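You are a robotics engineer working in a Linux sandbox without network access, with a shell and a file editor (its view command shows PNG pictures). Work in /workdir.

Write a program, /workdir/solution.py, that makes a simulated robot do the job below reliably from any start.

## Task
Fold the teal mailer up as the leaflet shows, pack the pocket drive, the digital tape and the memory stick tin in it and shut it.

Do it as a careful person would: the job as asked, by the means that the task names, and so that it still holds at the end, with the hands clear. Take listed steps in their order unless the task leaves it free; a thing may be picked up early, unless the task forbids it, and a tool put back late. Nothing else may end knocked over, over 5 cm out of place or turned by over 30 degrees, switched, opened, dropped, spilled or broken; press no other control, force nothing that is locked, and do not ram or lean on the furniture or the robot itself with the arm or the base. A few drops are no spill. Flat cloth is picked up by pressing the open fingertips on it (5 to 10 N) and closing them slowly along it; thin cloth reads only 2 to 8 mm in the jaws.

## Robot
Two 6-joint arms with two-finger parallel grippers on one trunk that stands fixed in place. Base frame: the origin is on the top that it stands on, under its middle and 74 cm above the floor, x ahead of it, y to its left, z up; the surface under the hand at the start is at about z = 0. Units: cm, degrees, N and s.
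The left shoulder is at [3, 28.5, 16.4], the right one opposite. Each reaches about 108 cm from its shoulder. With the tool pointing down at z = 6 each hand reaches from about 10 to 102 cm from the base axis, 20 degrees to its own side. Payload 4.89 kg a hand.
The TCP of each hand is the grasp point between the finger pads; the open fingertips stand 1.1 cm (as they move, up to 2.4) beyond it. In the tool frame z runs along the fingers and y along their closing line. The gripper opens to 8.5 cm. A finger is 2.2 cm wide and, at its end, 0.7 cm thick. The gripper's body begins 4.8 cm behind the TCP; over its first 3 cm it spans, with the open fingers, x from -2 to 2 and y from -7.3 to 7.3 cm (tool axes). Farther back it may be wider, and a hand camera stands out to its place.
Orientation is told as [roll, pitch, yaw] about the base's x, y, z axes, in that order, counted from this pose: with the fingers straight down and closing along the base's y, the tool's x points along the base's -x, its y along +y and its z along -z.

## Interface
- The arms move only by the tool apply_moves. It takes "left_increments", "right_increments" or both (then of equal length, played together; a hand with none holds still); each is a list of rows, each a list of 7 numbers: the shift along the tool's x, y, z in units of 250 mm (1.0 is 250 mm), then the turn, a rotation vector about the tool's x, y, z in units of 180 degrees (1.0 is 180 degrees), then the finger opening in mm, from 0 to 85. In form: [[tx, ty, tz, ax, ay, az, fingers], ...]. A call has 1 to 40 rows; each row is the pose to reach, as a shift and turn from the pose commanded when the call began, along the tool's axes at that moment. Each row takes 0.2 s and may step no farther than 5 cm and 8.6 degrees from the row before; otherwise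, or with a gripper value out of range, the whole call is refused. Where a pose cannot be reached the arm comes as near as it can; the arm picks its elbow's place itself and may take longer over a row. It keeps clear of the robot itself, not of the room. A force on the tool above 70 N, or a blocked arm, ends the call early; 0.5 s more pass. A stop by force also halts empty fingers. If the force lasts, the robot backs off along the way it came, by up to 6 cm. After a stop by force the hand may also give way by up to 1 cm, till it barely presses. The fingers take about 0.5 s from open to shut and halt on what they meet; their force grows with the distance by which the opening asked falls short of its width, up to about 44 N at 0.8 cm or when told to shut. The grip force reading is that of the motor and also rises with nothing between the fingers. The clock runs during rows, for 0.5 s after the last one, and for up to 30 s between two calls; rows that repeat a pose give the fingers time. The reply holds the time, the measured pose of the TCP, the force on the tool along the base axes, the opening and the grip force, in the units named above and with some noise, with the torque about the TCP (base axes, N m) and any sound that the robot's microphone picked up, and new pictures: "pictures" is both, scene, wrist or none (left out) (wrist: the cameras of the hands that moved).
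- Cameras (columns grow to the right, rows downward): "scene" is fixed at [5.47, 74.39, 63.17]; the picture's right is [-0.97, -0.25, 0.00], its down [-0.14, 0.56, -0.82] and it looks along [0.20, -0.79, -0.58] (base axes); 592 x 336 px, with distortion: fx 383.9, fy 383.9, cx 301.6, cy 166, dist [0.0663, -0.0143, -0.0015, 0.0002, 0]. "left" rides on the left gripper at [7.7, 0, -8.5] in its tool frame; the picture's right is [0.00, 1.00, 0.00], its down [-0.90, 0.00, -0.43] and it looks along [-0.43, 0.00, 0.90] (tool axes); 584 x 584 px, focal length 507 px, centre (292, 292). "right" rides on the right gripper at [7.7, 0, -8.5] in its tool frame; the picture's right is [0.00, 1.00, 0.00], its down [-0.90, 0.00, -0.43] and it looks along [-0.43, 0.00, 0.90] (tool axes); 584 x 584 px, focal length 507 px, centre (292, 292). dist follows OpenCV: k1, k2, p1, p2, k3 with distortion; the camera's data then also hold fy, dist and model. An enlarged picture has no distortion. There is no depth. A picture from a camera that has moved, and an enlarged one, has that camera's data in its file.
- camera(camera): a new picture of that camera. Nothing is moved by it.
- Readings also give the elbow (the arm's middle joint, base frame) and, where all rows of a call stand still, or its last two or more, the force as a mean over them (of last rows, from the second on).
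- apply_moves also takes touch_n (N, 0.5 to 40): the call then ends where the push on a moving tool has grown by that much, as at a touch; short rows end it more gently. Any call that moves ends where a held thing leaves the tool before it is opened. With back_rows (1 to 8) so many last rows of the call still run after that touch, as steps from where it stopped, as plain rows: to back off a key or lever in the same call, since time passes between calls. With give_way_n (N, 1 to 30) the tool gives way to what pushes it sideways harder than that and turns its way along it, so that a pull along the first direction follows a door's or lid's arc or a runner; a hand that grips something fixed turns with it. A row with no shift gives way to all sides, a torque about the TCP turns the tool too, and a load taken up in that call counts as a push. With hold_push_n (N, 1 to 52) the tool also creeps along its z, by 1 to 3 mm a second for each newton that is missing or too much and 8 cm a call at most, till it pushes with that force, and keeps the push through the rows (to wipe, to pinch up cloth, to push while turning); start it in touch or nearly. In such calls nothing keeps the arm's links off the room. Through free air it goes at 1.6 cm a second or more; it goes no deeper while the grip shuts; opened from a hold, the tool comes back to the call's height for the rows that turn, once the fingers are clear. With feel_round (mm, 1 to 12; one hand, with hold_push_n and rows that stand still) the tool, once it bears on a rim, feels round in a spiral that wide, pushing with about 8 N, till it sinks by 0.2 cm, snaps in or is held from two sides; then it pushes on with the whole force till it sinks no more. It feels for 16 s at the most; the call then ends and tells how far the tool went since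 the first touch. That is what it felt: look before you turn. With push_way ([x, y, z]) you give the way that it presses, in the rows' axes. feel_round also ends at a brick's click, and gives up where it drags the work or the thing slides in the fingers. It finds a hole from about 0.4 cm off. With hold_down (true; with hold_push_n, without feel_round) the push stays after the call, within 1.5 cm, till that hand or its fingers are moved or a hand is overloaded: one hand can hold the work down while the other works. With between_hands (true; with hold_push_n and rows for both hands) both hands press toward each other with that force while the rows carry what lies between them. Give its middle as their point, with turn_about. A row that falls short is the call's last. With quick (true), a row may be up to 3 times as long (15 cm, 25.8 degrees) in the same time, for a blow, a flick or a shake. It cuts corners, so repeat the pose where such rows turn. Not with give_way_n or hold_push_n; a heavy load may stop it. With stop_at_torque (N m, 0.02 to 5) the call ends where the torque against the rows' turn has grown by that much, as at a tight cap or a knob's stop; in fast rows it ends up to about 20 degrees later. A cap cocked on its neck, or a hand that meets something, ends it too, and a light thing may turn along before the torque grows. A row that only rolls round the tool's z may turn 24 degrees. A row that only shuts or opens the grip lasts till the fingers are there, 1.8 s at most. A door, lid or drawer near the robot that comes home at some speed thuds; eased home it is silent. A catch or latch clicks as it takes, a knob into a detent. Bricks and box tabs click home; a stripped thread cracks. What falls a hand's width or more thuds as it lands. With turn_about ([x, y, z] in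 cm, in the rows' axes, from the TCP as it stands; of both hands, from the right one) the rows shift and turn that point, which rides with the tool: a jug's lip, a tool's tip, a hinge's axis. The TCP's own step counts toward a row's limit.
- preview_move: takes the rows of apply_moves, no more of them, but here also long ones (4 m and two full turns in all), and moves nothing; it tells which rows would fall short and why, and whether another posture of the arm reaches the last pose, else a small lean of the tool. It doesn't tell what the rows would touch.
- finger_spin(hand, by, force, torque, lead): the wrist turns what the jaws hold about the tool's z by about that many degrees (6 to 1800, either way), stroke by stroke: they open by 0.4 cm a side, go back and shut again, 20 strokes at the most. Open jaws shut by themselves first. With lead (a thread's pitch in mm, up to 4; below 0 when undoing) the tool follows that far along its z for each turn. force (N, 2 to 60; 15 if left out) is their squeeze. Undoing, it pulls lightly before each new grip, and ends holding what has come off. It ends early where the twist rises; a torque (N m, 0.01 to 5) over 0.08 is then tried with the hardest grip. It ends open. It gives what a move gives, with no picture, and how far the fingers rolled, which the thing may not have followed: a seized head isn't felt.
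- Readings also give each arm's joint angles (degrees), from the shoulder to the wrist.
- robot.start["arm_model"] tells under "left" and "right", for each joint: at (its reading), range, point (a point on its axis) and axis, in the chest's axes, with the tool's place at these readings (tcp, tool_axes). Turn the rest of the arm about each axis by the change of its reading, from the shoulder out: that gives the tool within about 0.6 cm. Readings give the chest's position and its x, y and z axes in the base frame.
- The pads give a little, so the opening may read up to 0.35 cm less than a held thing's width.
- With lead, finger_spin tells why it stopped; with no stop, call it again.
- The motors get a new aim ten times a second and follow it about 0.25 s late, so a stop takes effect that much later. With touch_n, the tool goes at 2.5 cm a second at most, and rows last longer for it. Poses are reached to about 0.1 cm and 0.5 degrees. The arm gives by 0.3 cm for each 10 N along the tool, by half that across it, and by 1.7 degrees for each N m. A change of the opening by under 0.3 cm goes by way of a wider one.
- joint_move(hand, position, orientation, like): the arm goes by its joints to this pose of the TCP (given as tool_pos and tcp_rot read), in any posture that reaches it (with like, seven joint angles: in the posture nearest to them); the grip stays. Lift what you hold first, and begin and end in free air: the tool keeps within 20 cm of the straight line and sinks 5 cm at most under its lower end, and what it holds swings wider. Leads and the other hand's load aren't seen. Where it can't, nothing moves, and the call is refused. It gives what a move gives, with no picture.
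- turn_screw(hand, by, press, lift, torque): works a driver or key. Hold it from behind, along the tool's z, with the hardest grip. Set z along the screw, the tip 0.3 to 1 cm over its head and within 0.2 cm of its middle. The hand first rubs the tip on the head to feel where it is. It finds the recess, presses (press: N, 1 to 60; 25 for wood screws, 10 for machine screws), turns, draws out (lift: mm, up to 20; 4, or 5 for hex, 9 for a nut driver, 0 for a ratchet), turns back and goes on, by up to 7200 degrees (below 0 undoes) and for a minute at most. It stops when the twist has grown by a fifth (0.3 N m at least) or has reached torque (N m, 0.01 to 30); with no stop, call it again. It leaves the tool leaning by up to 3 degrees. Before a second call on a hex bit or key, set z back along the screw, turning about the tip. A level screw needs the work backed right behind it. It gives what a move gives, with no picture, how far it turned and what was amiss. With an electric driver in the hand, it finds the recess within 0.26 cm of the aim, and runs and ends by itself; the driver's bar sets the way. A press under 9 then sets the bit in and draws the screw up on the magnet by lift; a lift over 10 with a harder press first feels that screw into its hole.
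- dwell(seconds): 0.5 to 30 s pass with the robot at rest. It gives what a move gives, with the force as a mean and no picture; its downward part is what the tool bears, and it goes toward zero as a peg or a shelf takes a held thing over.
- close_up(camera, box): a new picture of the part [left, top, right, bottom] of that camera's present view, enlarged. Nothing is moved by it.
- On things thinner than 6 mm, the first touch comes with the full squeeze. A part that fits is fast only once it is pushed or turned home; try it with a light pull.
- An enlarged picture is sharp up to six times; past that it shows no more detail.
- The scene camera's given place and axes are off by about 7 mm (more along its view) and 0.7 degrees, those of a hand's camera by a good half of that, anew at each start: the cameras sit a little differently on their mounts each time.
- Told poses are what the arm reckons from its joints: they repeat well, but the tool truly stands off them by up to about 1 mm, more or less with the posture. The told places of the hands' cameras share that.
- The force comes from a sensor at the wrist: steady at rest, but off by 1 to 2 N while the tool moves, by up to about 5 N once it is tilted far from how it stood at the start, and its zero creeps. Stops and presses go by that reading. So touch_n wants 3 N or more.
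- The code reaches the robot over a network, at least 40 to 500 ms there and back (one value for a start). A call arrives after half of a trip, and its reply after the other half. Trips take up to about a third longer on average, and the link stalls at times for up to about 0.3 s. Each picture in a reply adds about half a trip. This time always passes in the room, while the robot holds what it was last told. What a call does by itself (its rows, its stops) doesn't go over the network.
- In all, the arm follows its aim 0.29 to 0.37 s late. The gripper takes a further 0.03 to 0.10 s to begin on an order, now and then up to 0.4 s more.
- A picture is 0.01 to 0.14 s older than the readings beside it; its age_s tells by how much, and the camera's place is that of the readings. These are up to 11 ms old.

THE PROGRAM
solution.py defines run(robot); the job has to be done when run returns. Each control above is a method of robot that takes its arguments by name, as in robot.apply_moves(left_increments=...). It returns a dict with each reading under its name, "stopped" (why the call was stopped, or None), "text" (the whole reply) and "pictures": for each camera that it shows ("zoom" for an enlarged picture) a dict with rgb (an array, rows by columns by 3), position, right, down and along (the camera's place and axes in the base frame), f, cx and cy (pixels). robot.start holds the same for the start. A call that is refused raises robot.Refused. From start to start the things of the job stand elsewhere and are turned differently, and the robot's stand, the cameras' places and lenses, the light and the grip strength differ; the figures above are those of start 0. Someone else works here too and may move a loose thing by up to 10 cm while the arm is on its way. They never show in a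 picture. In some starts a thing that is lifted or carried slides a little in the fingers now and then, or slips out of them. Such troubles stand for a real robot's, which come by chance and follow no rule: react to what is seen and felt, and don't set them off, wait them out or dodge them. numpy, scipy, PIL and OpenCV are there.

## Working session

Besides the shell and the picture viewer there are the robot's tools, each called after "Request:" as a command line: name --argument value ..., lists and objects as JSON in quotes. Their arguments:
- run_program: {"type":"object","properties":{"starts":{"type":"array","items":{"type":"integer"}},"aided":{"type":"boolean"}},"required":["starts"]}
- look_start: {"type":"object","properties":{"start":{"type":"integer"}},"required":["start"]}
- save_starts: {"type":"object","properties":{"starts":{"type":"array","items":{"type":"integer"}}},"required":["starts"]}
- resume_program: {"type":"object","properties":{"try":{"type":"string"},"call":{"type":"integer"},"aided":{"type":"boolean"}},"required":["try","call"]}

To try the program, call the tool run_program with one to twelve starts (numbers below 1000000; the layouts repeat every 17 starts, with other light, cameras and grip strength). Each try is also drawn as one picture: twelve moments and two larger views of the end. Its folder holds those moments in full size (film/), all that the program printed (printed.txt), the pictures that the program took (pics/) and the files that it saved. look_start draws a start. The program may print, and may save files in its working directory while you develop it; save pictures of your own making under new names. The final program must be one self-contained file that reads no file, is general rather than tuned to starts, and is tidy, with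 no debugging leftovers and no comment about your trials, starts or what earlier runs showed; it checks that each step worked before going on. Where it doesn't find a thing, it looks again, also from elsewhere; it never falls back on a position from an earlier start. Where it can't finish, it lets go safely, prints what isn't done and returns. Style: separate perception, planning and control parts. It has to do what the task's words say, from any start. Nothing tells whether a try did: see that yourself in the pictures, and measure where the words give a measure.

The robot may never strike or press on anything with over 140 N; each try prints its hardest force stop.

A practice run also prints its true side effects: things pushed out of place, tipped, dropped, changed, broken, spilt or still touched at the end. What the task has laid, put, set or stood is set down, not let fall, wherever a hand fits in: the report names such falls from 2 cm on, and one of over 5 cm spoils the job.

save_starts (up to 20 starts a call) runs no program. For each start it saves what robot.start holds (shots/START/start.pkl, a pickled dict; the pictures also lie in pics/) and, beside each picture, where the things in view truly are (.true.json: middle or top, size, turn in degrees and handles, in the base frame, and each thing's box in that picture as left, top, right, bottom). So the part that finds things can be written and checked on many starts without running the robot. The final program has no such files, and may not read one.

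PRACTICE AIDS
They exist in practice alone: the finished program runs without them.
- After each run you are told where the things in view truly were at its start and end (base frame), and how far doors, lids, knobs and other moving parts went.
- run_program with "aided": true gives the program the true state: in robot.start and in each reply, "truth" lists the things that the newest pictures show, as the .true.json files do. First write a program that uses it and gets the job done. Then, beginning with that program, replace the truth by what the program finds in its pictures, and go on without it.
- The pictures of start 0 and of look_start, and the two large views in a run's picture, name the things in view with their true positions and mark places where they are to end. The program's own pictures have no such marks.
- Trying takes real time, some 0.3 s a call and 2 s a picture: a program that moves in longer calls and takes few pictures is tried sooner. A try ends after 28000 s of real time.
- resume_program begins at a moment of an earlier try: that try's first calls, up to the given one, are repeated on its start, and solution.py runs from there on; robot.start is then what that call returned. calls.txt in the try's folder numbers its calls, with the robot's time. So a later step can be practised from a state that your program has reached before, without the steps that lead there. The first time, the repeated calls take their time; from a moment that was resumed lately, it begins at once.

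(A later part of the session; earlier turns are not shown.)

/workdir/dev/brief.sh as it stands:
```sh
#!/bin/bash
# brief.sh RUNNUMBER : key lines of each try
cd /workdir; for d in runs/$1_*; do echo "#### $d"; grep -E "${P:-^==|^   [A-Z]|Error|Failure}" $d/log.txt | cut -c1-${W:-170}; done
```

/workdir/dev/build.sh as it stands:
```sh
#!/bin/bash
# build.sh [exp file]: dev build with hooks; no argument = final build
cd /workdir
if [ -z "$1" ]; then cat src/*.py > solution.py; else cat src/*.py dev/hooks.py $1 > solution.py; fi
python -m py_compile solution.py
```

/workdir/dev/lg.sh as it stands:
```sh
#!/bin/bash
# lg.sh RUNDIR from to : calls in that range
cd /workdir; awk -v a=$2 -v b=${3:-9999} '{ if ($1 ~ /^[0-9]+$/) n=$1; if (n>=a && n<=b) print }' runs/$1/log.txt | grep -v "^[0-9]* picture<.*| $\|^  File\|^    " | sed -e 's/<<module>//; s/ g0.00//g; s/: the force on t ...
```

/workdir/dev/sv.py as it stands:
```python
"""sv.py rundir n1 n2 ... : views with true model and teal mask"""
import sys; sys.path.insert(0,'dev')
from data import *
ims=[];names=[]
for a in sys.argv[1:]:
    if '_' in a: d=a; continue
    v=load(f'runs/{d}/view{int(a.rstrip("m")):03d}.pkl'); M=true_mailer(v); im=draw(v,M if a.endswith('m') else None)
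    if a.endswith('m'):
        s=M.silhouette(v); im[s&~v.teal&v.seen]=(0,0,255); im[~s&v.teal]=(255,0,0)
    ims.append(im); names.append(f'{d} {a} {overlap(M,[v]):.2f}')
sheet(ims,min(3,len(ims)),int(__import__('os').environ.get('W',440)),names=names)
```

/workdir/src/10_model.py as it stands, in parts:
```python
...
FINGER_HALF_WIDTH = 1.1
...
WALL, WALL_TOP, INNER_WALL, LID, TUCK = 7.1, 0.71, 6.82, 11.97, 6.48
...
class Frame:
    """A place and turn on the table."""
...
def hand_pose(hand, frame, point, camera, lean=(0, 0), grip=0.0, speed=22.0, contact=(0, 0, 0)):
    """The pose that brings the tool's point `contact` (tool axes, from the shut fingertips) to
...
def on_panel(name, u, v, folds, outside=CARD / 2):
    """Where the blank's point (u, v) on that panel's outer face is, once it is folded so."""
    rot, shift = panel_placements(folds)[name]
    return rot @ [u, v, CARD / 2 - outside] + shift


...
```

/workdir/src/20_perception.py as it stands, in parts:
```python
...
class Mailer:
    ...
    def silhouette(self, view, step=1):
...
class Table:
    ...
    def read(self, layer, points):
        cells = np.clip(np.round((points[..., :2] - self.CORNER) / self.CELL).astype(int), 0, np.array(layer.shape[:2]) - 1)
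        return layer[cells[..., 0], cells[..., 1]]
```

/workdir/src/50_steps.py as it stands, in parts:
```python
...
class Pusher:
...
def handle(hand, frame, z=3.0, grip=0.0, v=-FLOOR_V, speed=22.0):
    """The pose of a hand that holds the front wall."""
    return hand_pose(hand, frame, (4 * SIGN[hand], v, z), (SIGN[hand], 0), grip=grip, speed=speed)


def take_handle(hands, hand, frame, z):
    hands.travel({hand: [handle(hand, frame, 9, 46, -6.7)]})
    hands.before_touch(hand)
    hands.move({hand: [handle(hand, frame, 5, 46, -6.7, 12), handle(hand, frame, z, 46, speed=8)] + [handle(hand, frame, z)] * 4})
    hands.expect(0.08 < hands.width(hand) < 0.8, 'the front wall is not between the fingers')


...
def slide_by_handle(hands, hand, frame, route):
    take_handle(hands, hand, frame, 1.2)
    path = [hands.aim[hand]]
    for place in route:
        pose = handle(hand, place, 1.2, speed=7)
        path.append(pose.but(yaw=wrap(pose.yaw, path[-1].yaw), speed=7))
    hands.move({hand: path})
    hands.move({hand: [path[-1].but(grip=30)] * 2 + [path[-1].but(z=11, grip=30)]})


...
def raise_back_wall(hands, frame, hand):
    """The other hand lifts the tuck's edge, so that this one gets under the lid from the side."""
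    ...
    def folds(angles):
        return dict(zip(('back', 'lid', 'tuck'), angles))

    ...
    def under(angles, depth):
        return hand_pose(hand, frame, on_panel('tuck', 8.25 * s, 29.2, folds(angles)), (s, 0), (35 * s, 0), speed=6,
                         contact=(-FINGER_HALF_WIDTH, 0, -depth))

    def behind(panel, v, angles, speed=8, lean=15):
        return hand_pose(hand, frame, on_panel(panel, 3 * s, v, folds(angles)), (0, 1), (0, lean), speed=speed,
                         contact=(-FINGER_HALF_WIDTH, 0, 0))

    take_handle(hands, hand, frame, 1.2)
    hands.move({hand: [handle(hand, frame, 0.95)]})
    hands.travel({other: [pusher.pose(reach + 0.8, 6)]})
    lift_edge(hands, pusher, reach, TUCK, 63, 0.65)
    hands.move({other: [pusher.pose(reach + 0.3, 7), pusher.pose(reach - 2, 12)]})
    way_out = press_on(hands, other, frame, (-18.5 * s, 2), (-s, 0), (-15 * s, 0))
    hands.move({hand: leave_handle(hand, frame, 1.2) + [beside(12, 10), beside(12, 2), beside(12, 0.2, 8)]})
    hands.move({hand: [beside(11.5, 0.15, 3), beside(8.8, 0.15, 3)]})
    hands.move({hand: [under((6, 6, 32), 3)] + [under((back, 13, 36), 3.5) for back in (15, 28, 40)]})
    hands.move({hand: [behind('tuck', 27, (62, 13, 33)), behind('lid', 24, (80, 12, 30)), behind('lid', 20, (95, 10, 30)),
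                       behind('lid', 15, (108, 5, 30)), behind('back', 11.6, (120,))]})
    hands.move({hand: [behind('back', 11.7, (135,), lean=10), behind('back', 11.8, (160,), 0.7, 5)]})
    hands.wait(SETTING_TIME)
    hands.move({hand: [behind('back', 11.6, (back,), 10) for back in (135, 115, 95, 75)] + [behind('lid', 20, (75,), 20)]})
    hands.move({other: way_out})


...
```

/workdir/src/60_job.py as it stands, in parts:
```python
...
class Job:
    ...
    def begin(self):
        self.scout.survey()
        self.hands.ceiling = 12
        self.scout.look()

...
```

```bash
cd /workdir; W=200 P='^==|LOOK|PLAN|ROOM|Error|Failure' dev/brief.sh 035
```

```text
#### runs/035_start0
== 0 find the mailer call 0 t 0.0
   LOOK (22.1 10.5 161) err (-0.15 -0.12) -0.3 ov 0.96  0.2s
== 1 fold the front wall call 12 t 26.8
   ROOM ['left', -6, -1] 2.1
   LOOK (22.1 10.4 161) err (-0.11 -0.04) -0.5 ov 0.94 F=92 lfe=-28 rfe=-26 0.3s
== 2 fold the back wall call 28 t 71.2
   PLAN back wall right (19.0 9.0 -96) 3.7s
   LOOK (19.1 8.8 -96) err (-0.04 0.11) -0.0 ov 0.94 F=90 lfe=-28 rfe=-27 0.3s
   ROOM ['left'] 1.5
   LOOK (19.0 8.8 -96) err (-0.05 0.07) 0.0 ov 0.89 F=85 lfe=-28 rfe=-28 B=87 L=2 T=29 lbe=-17 rbe=-15 0.2s
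== 3 fold the left ears call 60 t 167.8
   PLAN left ears left (37.0 9.0 -96) 4.0s
   LOOK (36.9 8.9 -96) err (-0.05 0.14) -0.2 ov 0.91 F=90 lfe=-27 rfe=-27 B=83 L=3 T=25 lbe=-18 rbe=-18 0.2s
   ROOM ['left'] 2.0
   LOOK (37.4 8.8 -99) err (-0.01 0.05) 0.3 ov 0.90 F=82 lfe=86 rfe=-27 B=81 L=-0 T=37 lbe=83 rbe=-18 0.4s
== 4 fold the right ears call 82 t 238.9
   ROOM ['right'] 1.0
   LOOK (37.7 8.7 -97) err (0.01 0.05) -0.1 ov 0.84 F=84 lfe=84 rfe=29 B=79 L=13 T=30 lbe=83 rbe=34 0.3s
== 5 fold the right side wall call 96 t 284.1
   ROOM ['right'] 2.2
   LOOK (37.8 8.8 -97) err (-0.13 0.02) -0.1 ov 0.89 F=85 lfe=84 rfe=83 B=85 L=-1 T=30 lbe=84 rbe=84 ro=89 rt=90 ri=90 0.3s
== 6 fold the left side wall call 125 t 353.0
   PLAN left side wall left (32.5 -1.5 -96) 5.0s
   LOOK (32.4 -1.6 -96) err (-0.03 0.07) -0.4 ov 0.89 F=91 lfe=82 rfe=85 B=85 L=-0 T=30 lbe=84 rbe=83 ro=89 rt=90 ri=90 0.4s
   ROOM ['left'] 2.9
   LOOK (32.4 -1.6 -96) err (-0.06 -0.02) -0.5 ov 0.89 F=91 lfe=86 rfe=85 B=85 L=0 T=30 lbe=84 rbe=84 ro=89 rt=90 ri=90 lo=90 lt=91 li=90 0.4s
== 7 pack the pocket drive call 162 t 452.5
   ROOM ['right', 'pocket drive', 1] 1.2
    raise Failure('the mailer has moved')
<run_path>.Failure: the mailer has moved
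#### runs/035_start10
== 0 find the mailer call 0 t 0.0
   LOOK (19.5 -13.3 -54) err (0.07 -0.03) 0.5 ov 0.95  0.2s
== 1 fold the front wall call 12 t 25.9
   PLAN front wall None (17.5 -16.5 -78) 9.9s
   LOOK (16.9 -15.2 -66) err (0.04 -0.01) -0.1 ov 0.95  0.9s
   LOOK (17.9 -19.2 -77) err (0.04 -0.04) 0.0 ov 0.96  0.9s
   LOOK (17.6 -15.2 -77) err (0.19 -0.06) -0.1 ov 0.96  0.3s
   ROOM ['right', -6, -1] 0.6
   LOOK (17.9 -15.1 -77) err (0.03 -0.00) 0.0 ov 0.95 F=90 lfe=-22 rfe=-21 0.3s
== 2 fold the back wall call 47 t 130.1
   PLAN back wall left (19.0 -13.5 -60) 2.2s
   LOOK (18.9 -13.5 -60) err (0.10 -0.04) 0.1 ov 0.95 F=90 lfe=-21 rfe=-22 0.2s
   ROOM ['left'] 1.3
   LOOK (19.0 -13.6 -60) err (0.08 -0.08) 0.1 ov 0.81 F=77 lfe=-22 rfe=-22 B=84 L=4 T=35 lbe=-11 rbe=-19 1.7s
== 3 fold the left ears call 79 t 213.7
   PLAN left ears left (28.0 -16.5 -84) 3.4s
   LOOK (27.9 -16.4 -84) err (-0.01 0.05) 0.3 ov 0.84 F=89 lfe=-22 rfe=-21 B=85 L=0 T=30 lbe=-17 rbe=-17 0.4s
   ROOM ['left'] 2.6
    raise Failure('a hand met something hard')
<run_path>.Failure: a hand met something hard
```

```bash
cd /workdir && dev/lg.sh 035_start10 60 | grep -v "LOOK\|views_from"; echo; dev/lg.sh 035_start0 68 174 | grep "| ..*[=\[]\|pick_item\|^==" | sed 's/stopped in row/st/; s/[a-z_]*<//' | cut -c1-190
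```

```text
60 travel<raise_back_wall 160.7 lf(-2 0 7) R(-2.6 33.6 5.96) | 
61 lift_edge<raise_back_wall 162.2 lf(-1 0 4) R(-2.6 33.6 0.30) f(0 0 1) | 
62 feel<lift_edge 164.4 R(-2.6 33.7 0.00) f(0 0 1) stopped in row 8 | 
63 feel<lift_edge 168.0 R(-2.5 32.8 0.04) f(0 1 0) stopped in row 14 | M[18.8, -13.5, 0.2] y-60 t0 F=90
64 lift_edge<raise_back_wall 170.8 lf(0 -8 0) R(-2.5 28.6 6.00) f(1 6 6) | M[18.6, -13.6, 0.2] y-60 t0 T=70
65 raise_back_wall<fold 172.5 R(-2.6 30.8 11.97) | M[18.8, -13.5, 0.2] y-60 t0 T=33
66 travel<press_on 176.4 R(18.5 2.1 9.02) f(0 0 1) | 
67 press_on<raise_back_wall 178.1 R(18.6 2.2 0.72) | 
68 press_down<press_on 180.1 R(18.6 2.2 0.48) f(-6 -6 29) | 
69 raise_back_wall<fold 184.6 L(-11.1 28.9 0.87) f(0 0 -1) rf(-6 -6 28) | 
70 raise_back_wall<fold 186.7 L(-8.0 28.8 0.80) f(-3 1 -2) rf(-4 -5 28) | M[19.0, -13.5, 0.3] y-60 t1
71 raise_back_wall<fold 190.9 L(-7.2 18.9 14.79) f(0 1 -3) rf(-4 -5 28) | M[19.0, -13.5, 0.6] y-60 t2 B=44 L=14 ro=2
72 raise_back_wall<fold 197.2 L(-2.9 4.7 5.45) f(-4 2 16) rf(-6 -3 31) | M[18.9, -13.5, 0.2] y-60 t0 B=36 L=137 T=-8 ro=-0 lw=-2 rw=-2
73 raise_back_wall<fold 201.7 L(-2.8 1.9 3.43) f(-3 -2 29) rf(-5 -3 30) | F=75 B=70 L=143 T=-66 lw=-17 rw=-17
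74 wait<raise_back_wall 206.0 lf(-3 -2 28) rf(-5 -3 30) | 
75 raise_back_wall<fold 208.4 L(-3.0 10.8 13.31) f(1 -1 0) rf(-5 -3 30) | M[19.0, -13.5, 0.2] y-60 t0 B=30 L=89 T=-34 lw=-7 rw=-7
76 raise_back_wall<fold 210.0 R(18.4 1.8 9.97) | 
== 3 fold the left ears call 79 t 213.7
 PLAN left ears left (28.0 -16.5 -84) 3.4s
80 travel<take_handle 222.9 L(-3.9 -6.8 9.27) g4.65 | 
82 take_handle<slide_by_handle 226.5 L(-3.8 -6.1 1.46) g0.28 f(-1 0 2) | M[18.8, -13.5, 0.2] y-60 t0 F=90
83 slide_by_handle<make_room 230.2 L(-3.7 -6.1 1.42) g0.32 f(-1 -1 4) | M[27.9, -16.3, 0.2] y-84 t0 L=87
84 slide_by_handle<make_room 232.7 L(-3.9 -6.1 11.14) g3.01 f(-1 -1 0) | M[27.9, -16.4, 0.2] y-84 t0 F=89
 ROOM ['left'] 2.6
88 travel<press_on 240.6 R(6.5 -0.6 8.93) | 
90 press_on<press_on_floor 242.5 R(6.5 -0.6 0.62) | 
91 press_down<press_on 244.6 R(6.6 -0.6 0.23) f(2 -5 28) | 
92 travel<fold_ears 249.6 L(-15.2 13.3 2.69) f(0 1 -3) rf(1 -4 11) stops so far: 1, the hardest at 70 N stopped in row 22: the force on the tool passed its limit at 70 N (the readings are from after t
Traceback (most recent call last):
<run_path>.Failure: a hand met something hard


73 fold_ears 211.3 L(-6.3 2.7 2.51) f(-1 0 0) rf(5 -5 29) | M[36.9, 8.9, 0.2] y-96 t0 lbe=144
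75 fold 218.1 L(-16.9 3.1 9.29) f(1 1 -1) rf(2 -4 29) | B=81 lbe=83
76 fold 225.0 L(-6.3 -3.5 2.57) f(0 2 0) rf(4 2 30) | M[37.4, 8.8, 0.2] y-99 t0 F=83 lfe=154
78 fold 232.0 L(-16.8 -4.3 9.26) f(1 1 0) rf(3 2 30) | lfe=89
79 fold 234.3 R(15.6 -1.9 9.66) | M[37.3, 8.8, 0.2] y-99 t0
== 4 fold the right ears call 82 t 238.9
87 fold_ears 256.1 lf(-2 -6 29) R(6.5 2.8 2.40) f(1 -1 1) | B=84 rbe=144
89 fold 262.9 lf(-2 -6 29) R(17.0 3.1 9.11) | B=82 rbe=83
90 fold 269.8 lf(-1 -3 30) R(6.5 -3.2 2.42) f(1 1 0) | M[37.7, 8.7, 0.2] y-97 t0 F=85 rfe=151
92 fold 276.8 lf(-1 -2 29) R(16.9 -3.9 9.03) | F=83 rfe=88
== 5 fold the right side wall call 96 t 284.1
105 roll_side 307.8 lf(-4 -4 30) R(20.4 -0.7 6.82) f(4 -3 13) | M[37.7, 8.8, 0.2] y-97 t0 rt=3 ri=74
106 fold 316.3 lf(-4 -3 30) R(8.6 -0.7 9.36) g5.47 f(0 -1 2) | rbe=88 ro=82 rt=10 ri=70
107 roll_side 318.1 lf(-4 -3 30) R(8.4 -0.6 7.49) g5.88 f(-1 0 2) | ri=87
108 roll_side 319.8 lf(-4 -3 30) R(8.2 -0.7 6.20) g5.08 f(0 0 2) | ro=85 ri=102
109 roll_side 321.2 lf(-4 -3 30) R(8.2 -0.6 5.43) g4.00 f(-1 0 2) | rfe=90 rbe=90 ro=90 ri=115
110 roll_side 322.7 lf(-4 -3 31) R(8.4 -0.7 4.91) g3.04 f(1 0 -2) st 3: the held thing left the tool; the commanded pose is now the measured one | M[37.7, 8.7, 0.2] y-97 t0 rt=8 ri=1
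111 roll_side 324.2 lf(-4 -3 30) R(8.4 -0.6 4.55) g3.04 f(1 0 4) | ri=133
112 roll_side 325.6 lf(-3 -3 30) R(8.9 -0.7 3.98) g2.08 f(2 0 13) | M[37.8, 8.7, 0.2] y-97 t0 rt=32 ri=127
113 roll_side 327.1 lf(-4 -3 30) R(9.2 -0.7 3.58) g1.32 f(2 -4 16) | rt=49 ri=124
114 roll_side 329.2 lf(-3 -2 30) R(9.3 -0.0 2.66) g1.44 f(-3 -1 3) | rt=52 ri=122
116 roll_side 332.1 lf(-3 -2 30) R(9.5 0.0 1.53) g0.96 f(-1 2 2) | rt=58
117 fold 334.5 lf(-3 -2 30) R(9.4 0.0 1.01) g0.92 f(4 -1 21) | rt=60 ri=120
118 roll_side 338.4 lf(-3 -2 30) R(9.4 -0.0 0.72) g0.92 f(8 -4 45) | B=83 rt=80 ri=101
119 roll_side 339.8 lf(-3 -1 29) R(9.2 -0.1 0.66) g1.40 f(6 -4 43) heard: click, click | rt=85 ri=96
120 roll_side 342.8 lf(-3 -1 29) R(9.2 -0.0 0.62) g1.40 f(6 -5 45) | rt=89 ri=91
== 6 fold the left side wall call 125 t 353.0
128 slide_by_handle 366.6 L(-4.3 -6.1 1.17) g0.29 f(0 2 1) | M[37.7, 8.7, 0.2] y-97 t0 F=90
129 make_room 371.1 L(-4.3 -6.1 1.15) g0.29 f(0 1 1) | M[32.3, -1.6, 0.2] y-96 t0
140 lift_edge 398.2 L(-25.7 -0.7 0.05) f(0 1 0) st 15 | M[32.3, -1.8, 0.2] y-96 t0
141 roll_side 401.5 L(-20.5 -1.0 6.68) f(-1 2 1) rf(2 0 1) | M[32.3, -2.0, 0.2] y-97 t0 lt=8 li=68
142 roll_side 406.9 L(-21.0 -1.0 5.50) f(-1 1 1) | M[32.3, -1.8, 0.2] y-97 t0 lo=3 li=61
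143 fold 415.4 L(-8.8 -0.8 9.44) g5.47 f(0 1 2) | lbe=90 lo=90 li=58
144 roll_side 417.2 L(-8.4 -0.8 7.58) g5.88 f(1 1 2) | M[32.3, -1.7, 0.2] y-97 t0 lt=12 li=79
145 roll_side 418.8 L(-8.3 -0.9 6.24) g5.12 f(1 1 2) | M[32.4, -1.7, 0.2] y-97 t0 li=99
146 roll_side 420.3 L(-8.3 -0.9 5.49) g3.92 f(0 1 2) | lt=10 li=115
147 roll_side 421.9 L(-8.6 -0.7 4.32) g3.04 f(1 1 3) | M[32.3, -1.7, 0.2] y-96 t0 li=135
148 roll_side 423.6 L(-8.9 -0.8 3.59) g2.11 f(1 1 0) st 2: the held thing left the tool; the commanded pose is now the measured one | M[32.4, -1.7, 0.2] y-96 t0 lt=29 li=131
150 roll_side 426.3 L(-9.4 -0.7 3.29) g1.20 f(3 0 10) | lt=50 li=124
151 roll_side 428.4 L(-9.4 -0.3 2.51) g1.40 f(3 0 3) rf(-4 1 1) | M[32.5, -1.6, 0.2] y-97 t0 lt=52
152 roll_side 429.9 L(-9.5 -0.2 1.57) g1.40 f(3 1 3) rf(-4 0 1) | M[32.5, -1.7, 0.2] y-97 t0 lt=54
153 roll_side 431.3 L(-9.5 -0.2 1.49) g0.92 f(2 1 2) rf(-4 1 0) | M[32.5, -1.6, 0.2] y-97 t0 lt=59 li=121
154 fold 433.8 L(-9.5 -0.2 1.05) g0.96 f(0 -2 23) rf(-4 1 0) | M[32.5, -1.7, 0.2] y-97 t0 lt=61 li=119
155 roll_side 437.6 L(-9.5 -0.2 0.70) g0.96 f(-2 -5 45) rf(-3 1 1) heard: click, click | lt=90 li=90
156 roll_side 439.1 L(-9.4 -0.2 0.63) g1.36 f(-2 -7 44) rf(-3 2 1) | lt=92 li=88
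158 fold 445.0 L(-15.7 -5.2 10.56) g2.76 f(0 1 0) | M[32.4, -1.7, 0.2] y-96 t0 lt=90
159 fold 447.5 R(15.4 -5.8 10.48) g2.81 f(-1 0 1) | rt=87
== 7 pack the pocket drive call 162 t 452.5
167 pack 461.9 R(7.4 24.2 3.58) g6.91 f(-1 0 0) | 
168 pick_item 464.7 R(7.4 24.2 0.95) g6.91 | 
169 pick_item 467.2 R(7.4 24.3 0.38) g6.91 st 8 | tin[46.5, -25.5, 1.3] y145 t0
170 pack 469.2 R(7.2 24.2 0.70) g5.52 f(0 0 3) | drive[56.1, -11.6, 1.3] y144 t0 tin[46.5, -25.4, 1.4] y145 t0
171 pack 471.5 R(7.2 24.1 10.32) g5.52 f(0 0 -1) | drive[56.0, -11.6, 10.9] y144 t0
172 run 476.7 R(17.1 14.8 10.23) g5.52 f(0 0 1) | M[27.2, 1.5, 0.2] y-130 t0 L=2 rw=2 drive[27.1, -21.1, 10.8] y-6 t0
```

View /workdir/runs/035_start10/film.png

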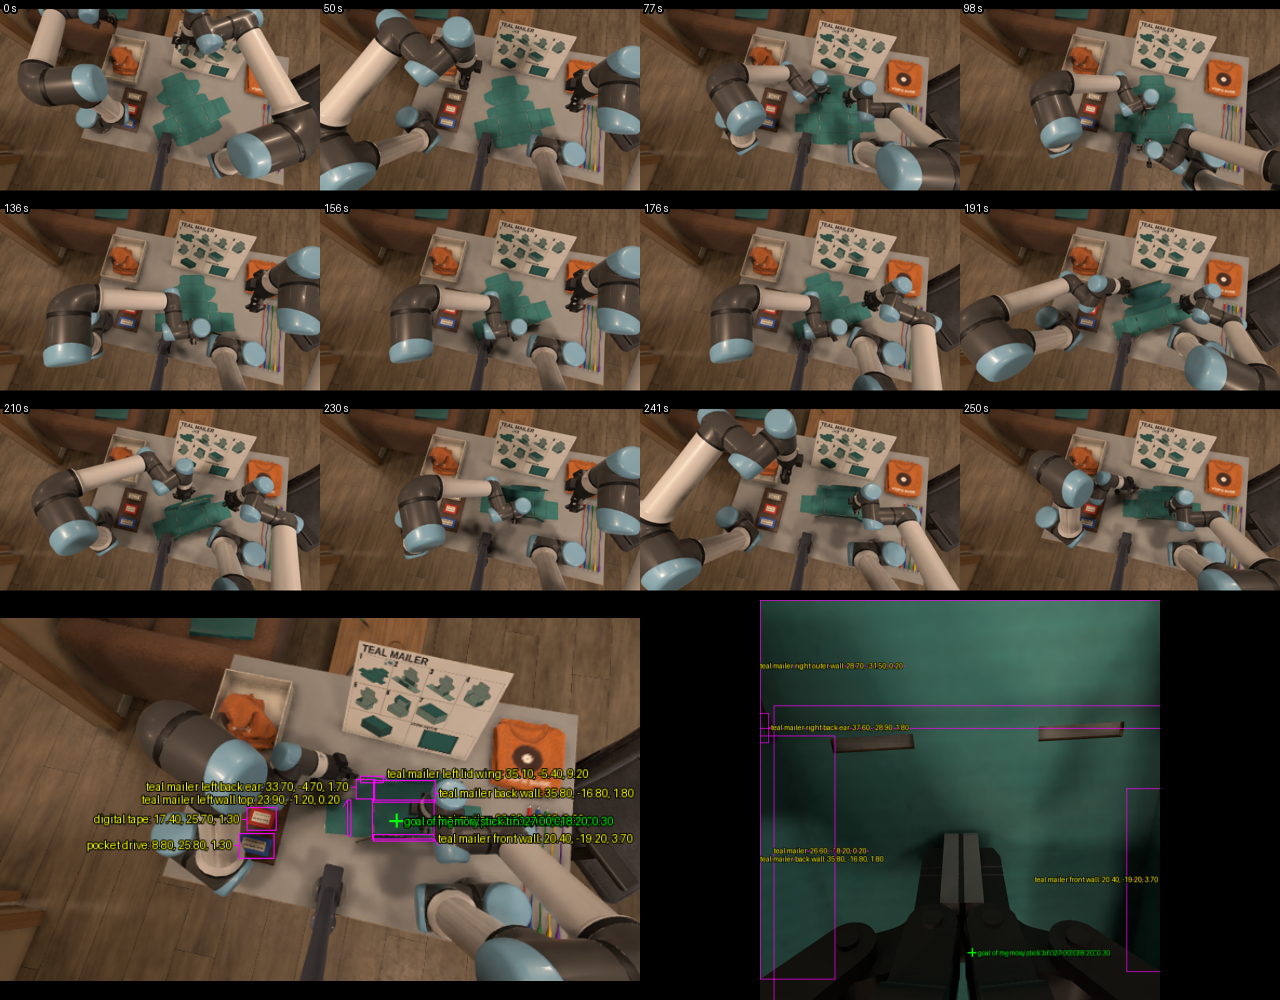

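```bash
cd /workdir
W=584 python dev/sv.py 035_start0 81 82 && cp tmp/v.png tmp/v1.png && W=584 python dev/sv.py 035_start0 161 035_start10 78 && python -c "
import cv2,numpy as np
cv2.imwrite('tmp/v.png',np.vstack([cv2.imread('tmp/v1.png'),cv2.imread('tmp/v.png')]))"
```

```text
(no output)
```

View /workdir/tmp/v.png

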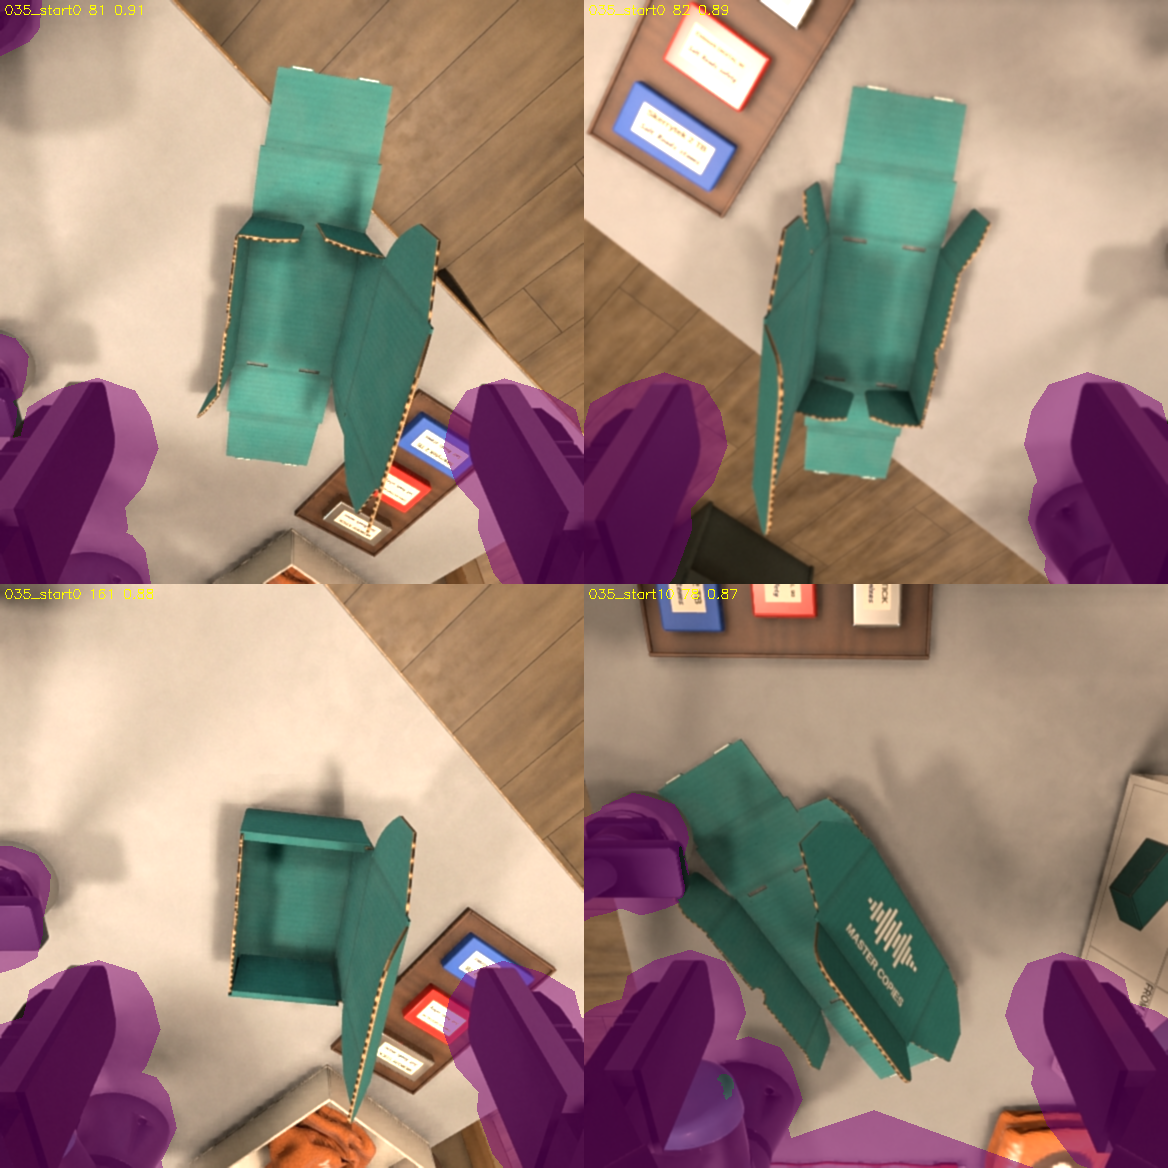

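```bash
cd /workdir && python - <<'E'
s=open('src/50_steps.py').read()
old=s[s.index("    def behind(panel"):s.index("    take_handle(hands, hand, frame, 1.2)\n    hands.move({hand: [handle(hand, frame, 0.95)]})")]
new='''    def behind(panel, v, angles, speed=8, lean=15, depth=0):
        return hand_pose(hand, frame, on_panel(panel, 3 * s, v, folds(angles)), (0, 1), (0, lean), speed=speed,
                         contact=(-FINGER_HALF_WIDTH, 0, -depth))

'''
s=s.replace(old,new)
old=s[s.index("    hands.move({hand: [under((6, 6, 32), 3)]"):s.index("    hands.move({hand: [behind('back', 11.7")]
new='''    # Sliding down the tuck under load would kink the lid's crease, so the hand eases back while it changes its hold.
    hands.move({hand: [under((6, 6, 32), 3)]
                + [under((back, 13, 36), depth) for back, depth in ((15, 3.5), (28, 3.5), (40, 3.5), (50, 3.1), (60, 2.8))]
                + [under((52, 7, 32), 3.1), behind('lid', 25.2, (47, 6), depth=2)]})
    hands.move({hand: [behind('lid', 25.2, (62, 12), depth=2), behind('lid', 23, (80, 12)), behind('lid', 20, (95, 10)),
                       behind('lid', 15, (108, 5)), behind('back', 11.6, (120,))]})
'''
s=s.replace(old,new)
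open('src/50_steps.py','w').write(s)
E
cat > dev/exp.py <<'E'
def run(robot):
    robot, H, F = begin(robot); F = Frame(18.9, -13.5, -60)
    class Part(Rehearsal):
        def __init__(s): s.aim = {}; s.on = False; s.moments = []
        def move(s, paths, **k):
            line = _sys._getframe(1)
            for h, p in paths.items():
                if len(p) == 8 and line.f_code.co_name == 'raise_back_wall': s.on = True
                if not s.on: s.aim[h] = p[-1]; continue
                if h == 'right': continue
                for q in p: H.move({h: [q]})
        travel = move
        def wait(s, t): H.wait(t)
    raise_back_wall(Part(), F, 'left')
E
dev/build.sh dev/exp.py
```

```text
(no output)
```

Request:
resume_program --try "035_start10" --call 70 --aided true

```text
start 10: the program ran to its end; ended at 226 s after 22 calls; force stops 0; side effects: masters flap is still touched; masters right inner is still touched; picture: runs/036_start10/film.png
truly, at the start (base frame, cm): teal mailer middle [19.5, -13.2, 0.2], turned -55.0 degrees; pocket drive middle [8.8, 25.8, 1.3], turned -91.0 degrees; teal mailer inside top [19.8, -13.0, 0.3], turned -55.0 degrees; digital tape middle [17.4, 25.7, 1.3], turned -91.0 degrees; memory stick tin middle [25.8, 25.6, 1.4], turned -91.0 degrees; orange t-shirt middle [48.0, 38.9, 4.0], its own corners (two of the hem, then the upper outer ends) [[47.6, 30.8, 0.7], [45.7, 38.4, 0.6], [57.8, 40.5, 0.6], [40.7, 32.8, 0.8]], the middle of its top edge [53.3, 48.1, 0.7], 17% lying open; shirt basket middle [49.0, 38.0, 3.0], turned -90.0 degrees; leaflet middle [61.1, -14.6, 13.3], turned -93.0 degrees; teal mailer tuck flap middle [42.7, 3.2, 0.2], turned to -0.0 degrees (shut 90.0, open 0.0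); teal mailer right lid wing middle [41.8, -11.4, 0.2], turned to 0.0 degrees (shut 90.0, open 0.0); teal mailer lid middle [35.2, -2.1, 0.2], turned to -0.0 degrees (shut 90.0, open 0.0); teal mailer left lid wing middle [28.7, 7.2, 0.2], turned to 0.0 degrees (shut 90.0, open 0.0); teal mailer back wall middle [27.5, -7.6, 0.2], turned to -0.0 degrees (shut 90.0, open 0.0); teal mailer right back ear middle [34.4, -17.7, 0.2], turned to 0.0 degrees (shut 90.0, open 0.0); teal mailer left back ear middle [20.3, 2.3, 0.2], turned to 0.0 degrees (shut 90.0, open 0.0)
truly, at the end (base frame, cm): teal mailer middle [18.7, -13.9, 0.2], turned -59.0 degrees; pocket drive middle [8.8, 25.8, 1.3], turned -91.0 degrees; teal mailer inside top [19.0, -13.7, 0.3], turned -59.0 degrees; digital tape middle [17.4, 25.7, 1.3], turned -91.0 degrees; memory stick tin middle [25.8, 25.6, 1.4], turned -91.0 degrees; teal mailer right wall top middle [27.6, -28.7, 0.1], turned to -0.9 degrees (shut 90.0, open 0.0); teal mailer right inner wall middle [29.6, -32.0, 0.1], turned to 1.0 degrees (shut 90.0, open 0.0); teal mailer lid middle [25.7, -9.7, 13.0], turned to -11.4 degrees (shut 90.0, open 0.0); teal mailer right outer wall middle [25.6, -25.4, 0.2], turned to -0.0 degrees (shut 90.0, open 0.0); teal mailer tuck flap middle [26.7, -9.1, 21.9], turned to 23.8 degrees (shut 90.0, open 0.0); teal mailer right back ear middle [31.0, -20.7, 3.5], turned to -14.3 degrees (shut 90.0, open 0.0); teal mailer left lid wing middle [19.9, 0.1, 13.1], turned to 0.4 degrees (shut 90.0, open 0.0); teal mailer right front ear middle [18.7, -27.9, 3.6], turned to -20.6 degrees (shut 90.0, open 0.0); teal mailer back wall middle [24.2, -10.6, 3.7], turned to 86.1 degrees (shut 90.0, open 0.0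); teal mailer right lid wing middle [31.6, -19.4, 13.1], turned to 0.3 degrees (shut 90.0, open 0.0); teal mailer left back ear middle [18.5, 0.2, 3.5], turned to -14.3 degrees (shut 90.0, open 0.0)
truly, parts that move: teal mailer tuck flap turns from 90 (shut) to 0 (open) degrees: -0 at the start, -0 to 70.5 on the way, 23.8 at the end; teal mailer right lid wing turns from 90 (shut) to 0 (open) degrees: 0 at the start, 0 to 0.4 on the way, 0.3 at the end; teal mailer lid turns from 90 (shut) to 0 (open) degrees: -0 at the start, -36.8 to 34.8 on the way, -11.4 at the end; teal mailer left lid wing turns from 90 (shut) to 0 (open) degrees: 0 at the start, 0 to 0.5 on the way, 0.4 at the end; teal mailer back wall turns from 90 (shut) to 0 (open) degrees: -0 at the start, -0.1 to 150.1 on the way, 86.1 at the end; teal mailer right back ear turns from 90 (shut) to 0 (open) degrees: 0 at the start, -34.5 to 3.1 on the way, -14.3 at the end; teal mailer left back ear turns from 90 (shut) to 0 (open) degrees: 0 at the start, -34.5 to 0.4 on the way, -14.3 at the end; teal mailer right outer wall turns from 90 (shut) to 0 (open) degrees: 0 at the start, -0.1 to 4.4 on the way, -0 at the end
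```

```bash
cd /workdir; dev/lg.sh 036_start10 0 | sed 's/raise_back_wall<run//; s/ rf([^)]*)//'
```

```text
start M[19.0, -13.5, 0.3] y-60 t1 T=34 rfe=-21 drive[8.8, 25.8, 1.3] y-91 t0 tape[17.4, 25.7, 1.3] y-91 t0 tin[25.8, 25.6, 1.4] y-91 t0
1 begin<run None | 
2  188.1 L(-7.5 27.9 2.92) f(-2 2 -2) | M[19.0, -13.5, 0.8] y-60 t4 B=4 L=4 T=37 rbe=3 ro=3
3  190.0 L(-7.2 25.5 7.63) f(-2 4 -1) | M[19.0, -13.5, 1.0] y-60 t5 B=14 L=12
4  191.9 L(-7.2 22.5 11.62) f(0 1 -2) | M[18.9, -13.5, 0.7] y-60 t3 B=28 L=16
5  193.6 L(-7.1 18.9 14.69) f(0 1 -3) | M[18.9, -13.5, 0.5] y-60 t2 F=89 B=44 T=34
6  195.2 L(-7.4 15.7 16.98) f(-1 2 -1) | M[18.9, -13.5, 0.4] y-60 t1 B=56 L=13 ro=1
7  196.9 L(-7.5 12.1 18.60) f(0 1 -2) | M[18.9, -13.5, 0.3] y-60 t1 B=68
8  198.8 L(-7.3 16.8 16.81) f(0 0 -2) | M[18.9, -13.5, 0.2] y-60 t0 B=55 L=9
9  202.1 L(-3.1 19.0 12.57) f(1 0 0) | M[18.8, -13.7, 0.2] y-60 t0 B=36 L=22 T=28 rbe=1
10  203.8 L(-3.1 13.7 15.61) f(1 1 -1) | B=54 L=24
11  205.4 L(-3.2 8.5 16.60) | M[18.8, -13.8, 0.2] y-60 t0 B=68 L=31
12  206.9 L(-3.3 5.2 13.54) f(0 1 0) | L=35
13  208.6 L(-3.2 4.7 8.36) f(1 1 4) | B=102 L=25
14  210.1 L(-3.2 5.0 4.84) f(1 4 6) | B=116 L=5 lfe=-21
15  211.1 L(-3.2 3.8 4.09) f(2 6 3) | B=131 L=-16
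16  215.4 L(-3.1 2.8 3.09) f(-6 14 27) | M[18.7, -13.9, 0.2] y-59 t0 B=146 L=-32 lbe=-20 rbe=-20
17 wait<wait 219.7 lf(0 8 18) | B=150 L=-37 lbe=-34 rbe=-34
18  220.9 L(-3.2 3.9 3.80) f(1 0 1) | B=131 L=-16 lbe=-14 rbe=-14
19  222.0 L(-3.2 5.5 4.82) | B=110 L=-12
20  223.1 L(-3.1 7.3 5.27) f(0 0 -1) | T=24
21  224.2 L(-3.1 9.2 5.07) | B=95
22  225.7 L(-3.1 11.3 13.13) f(1 -1 0) | B=86
```

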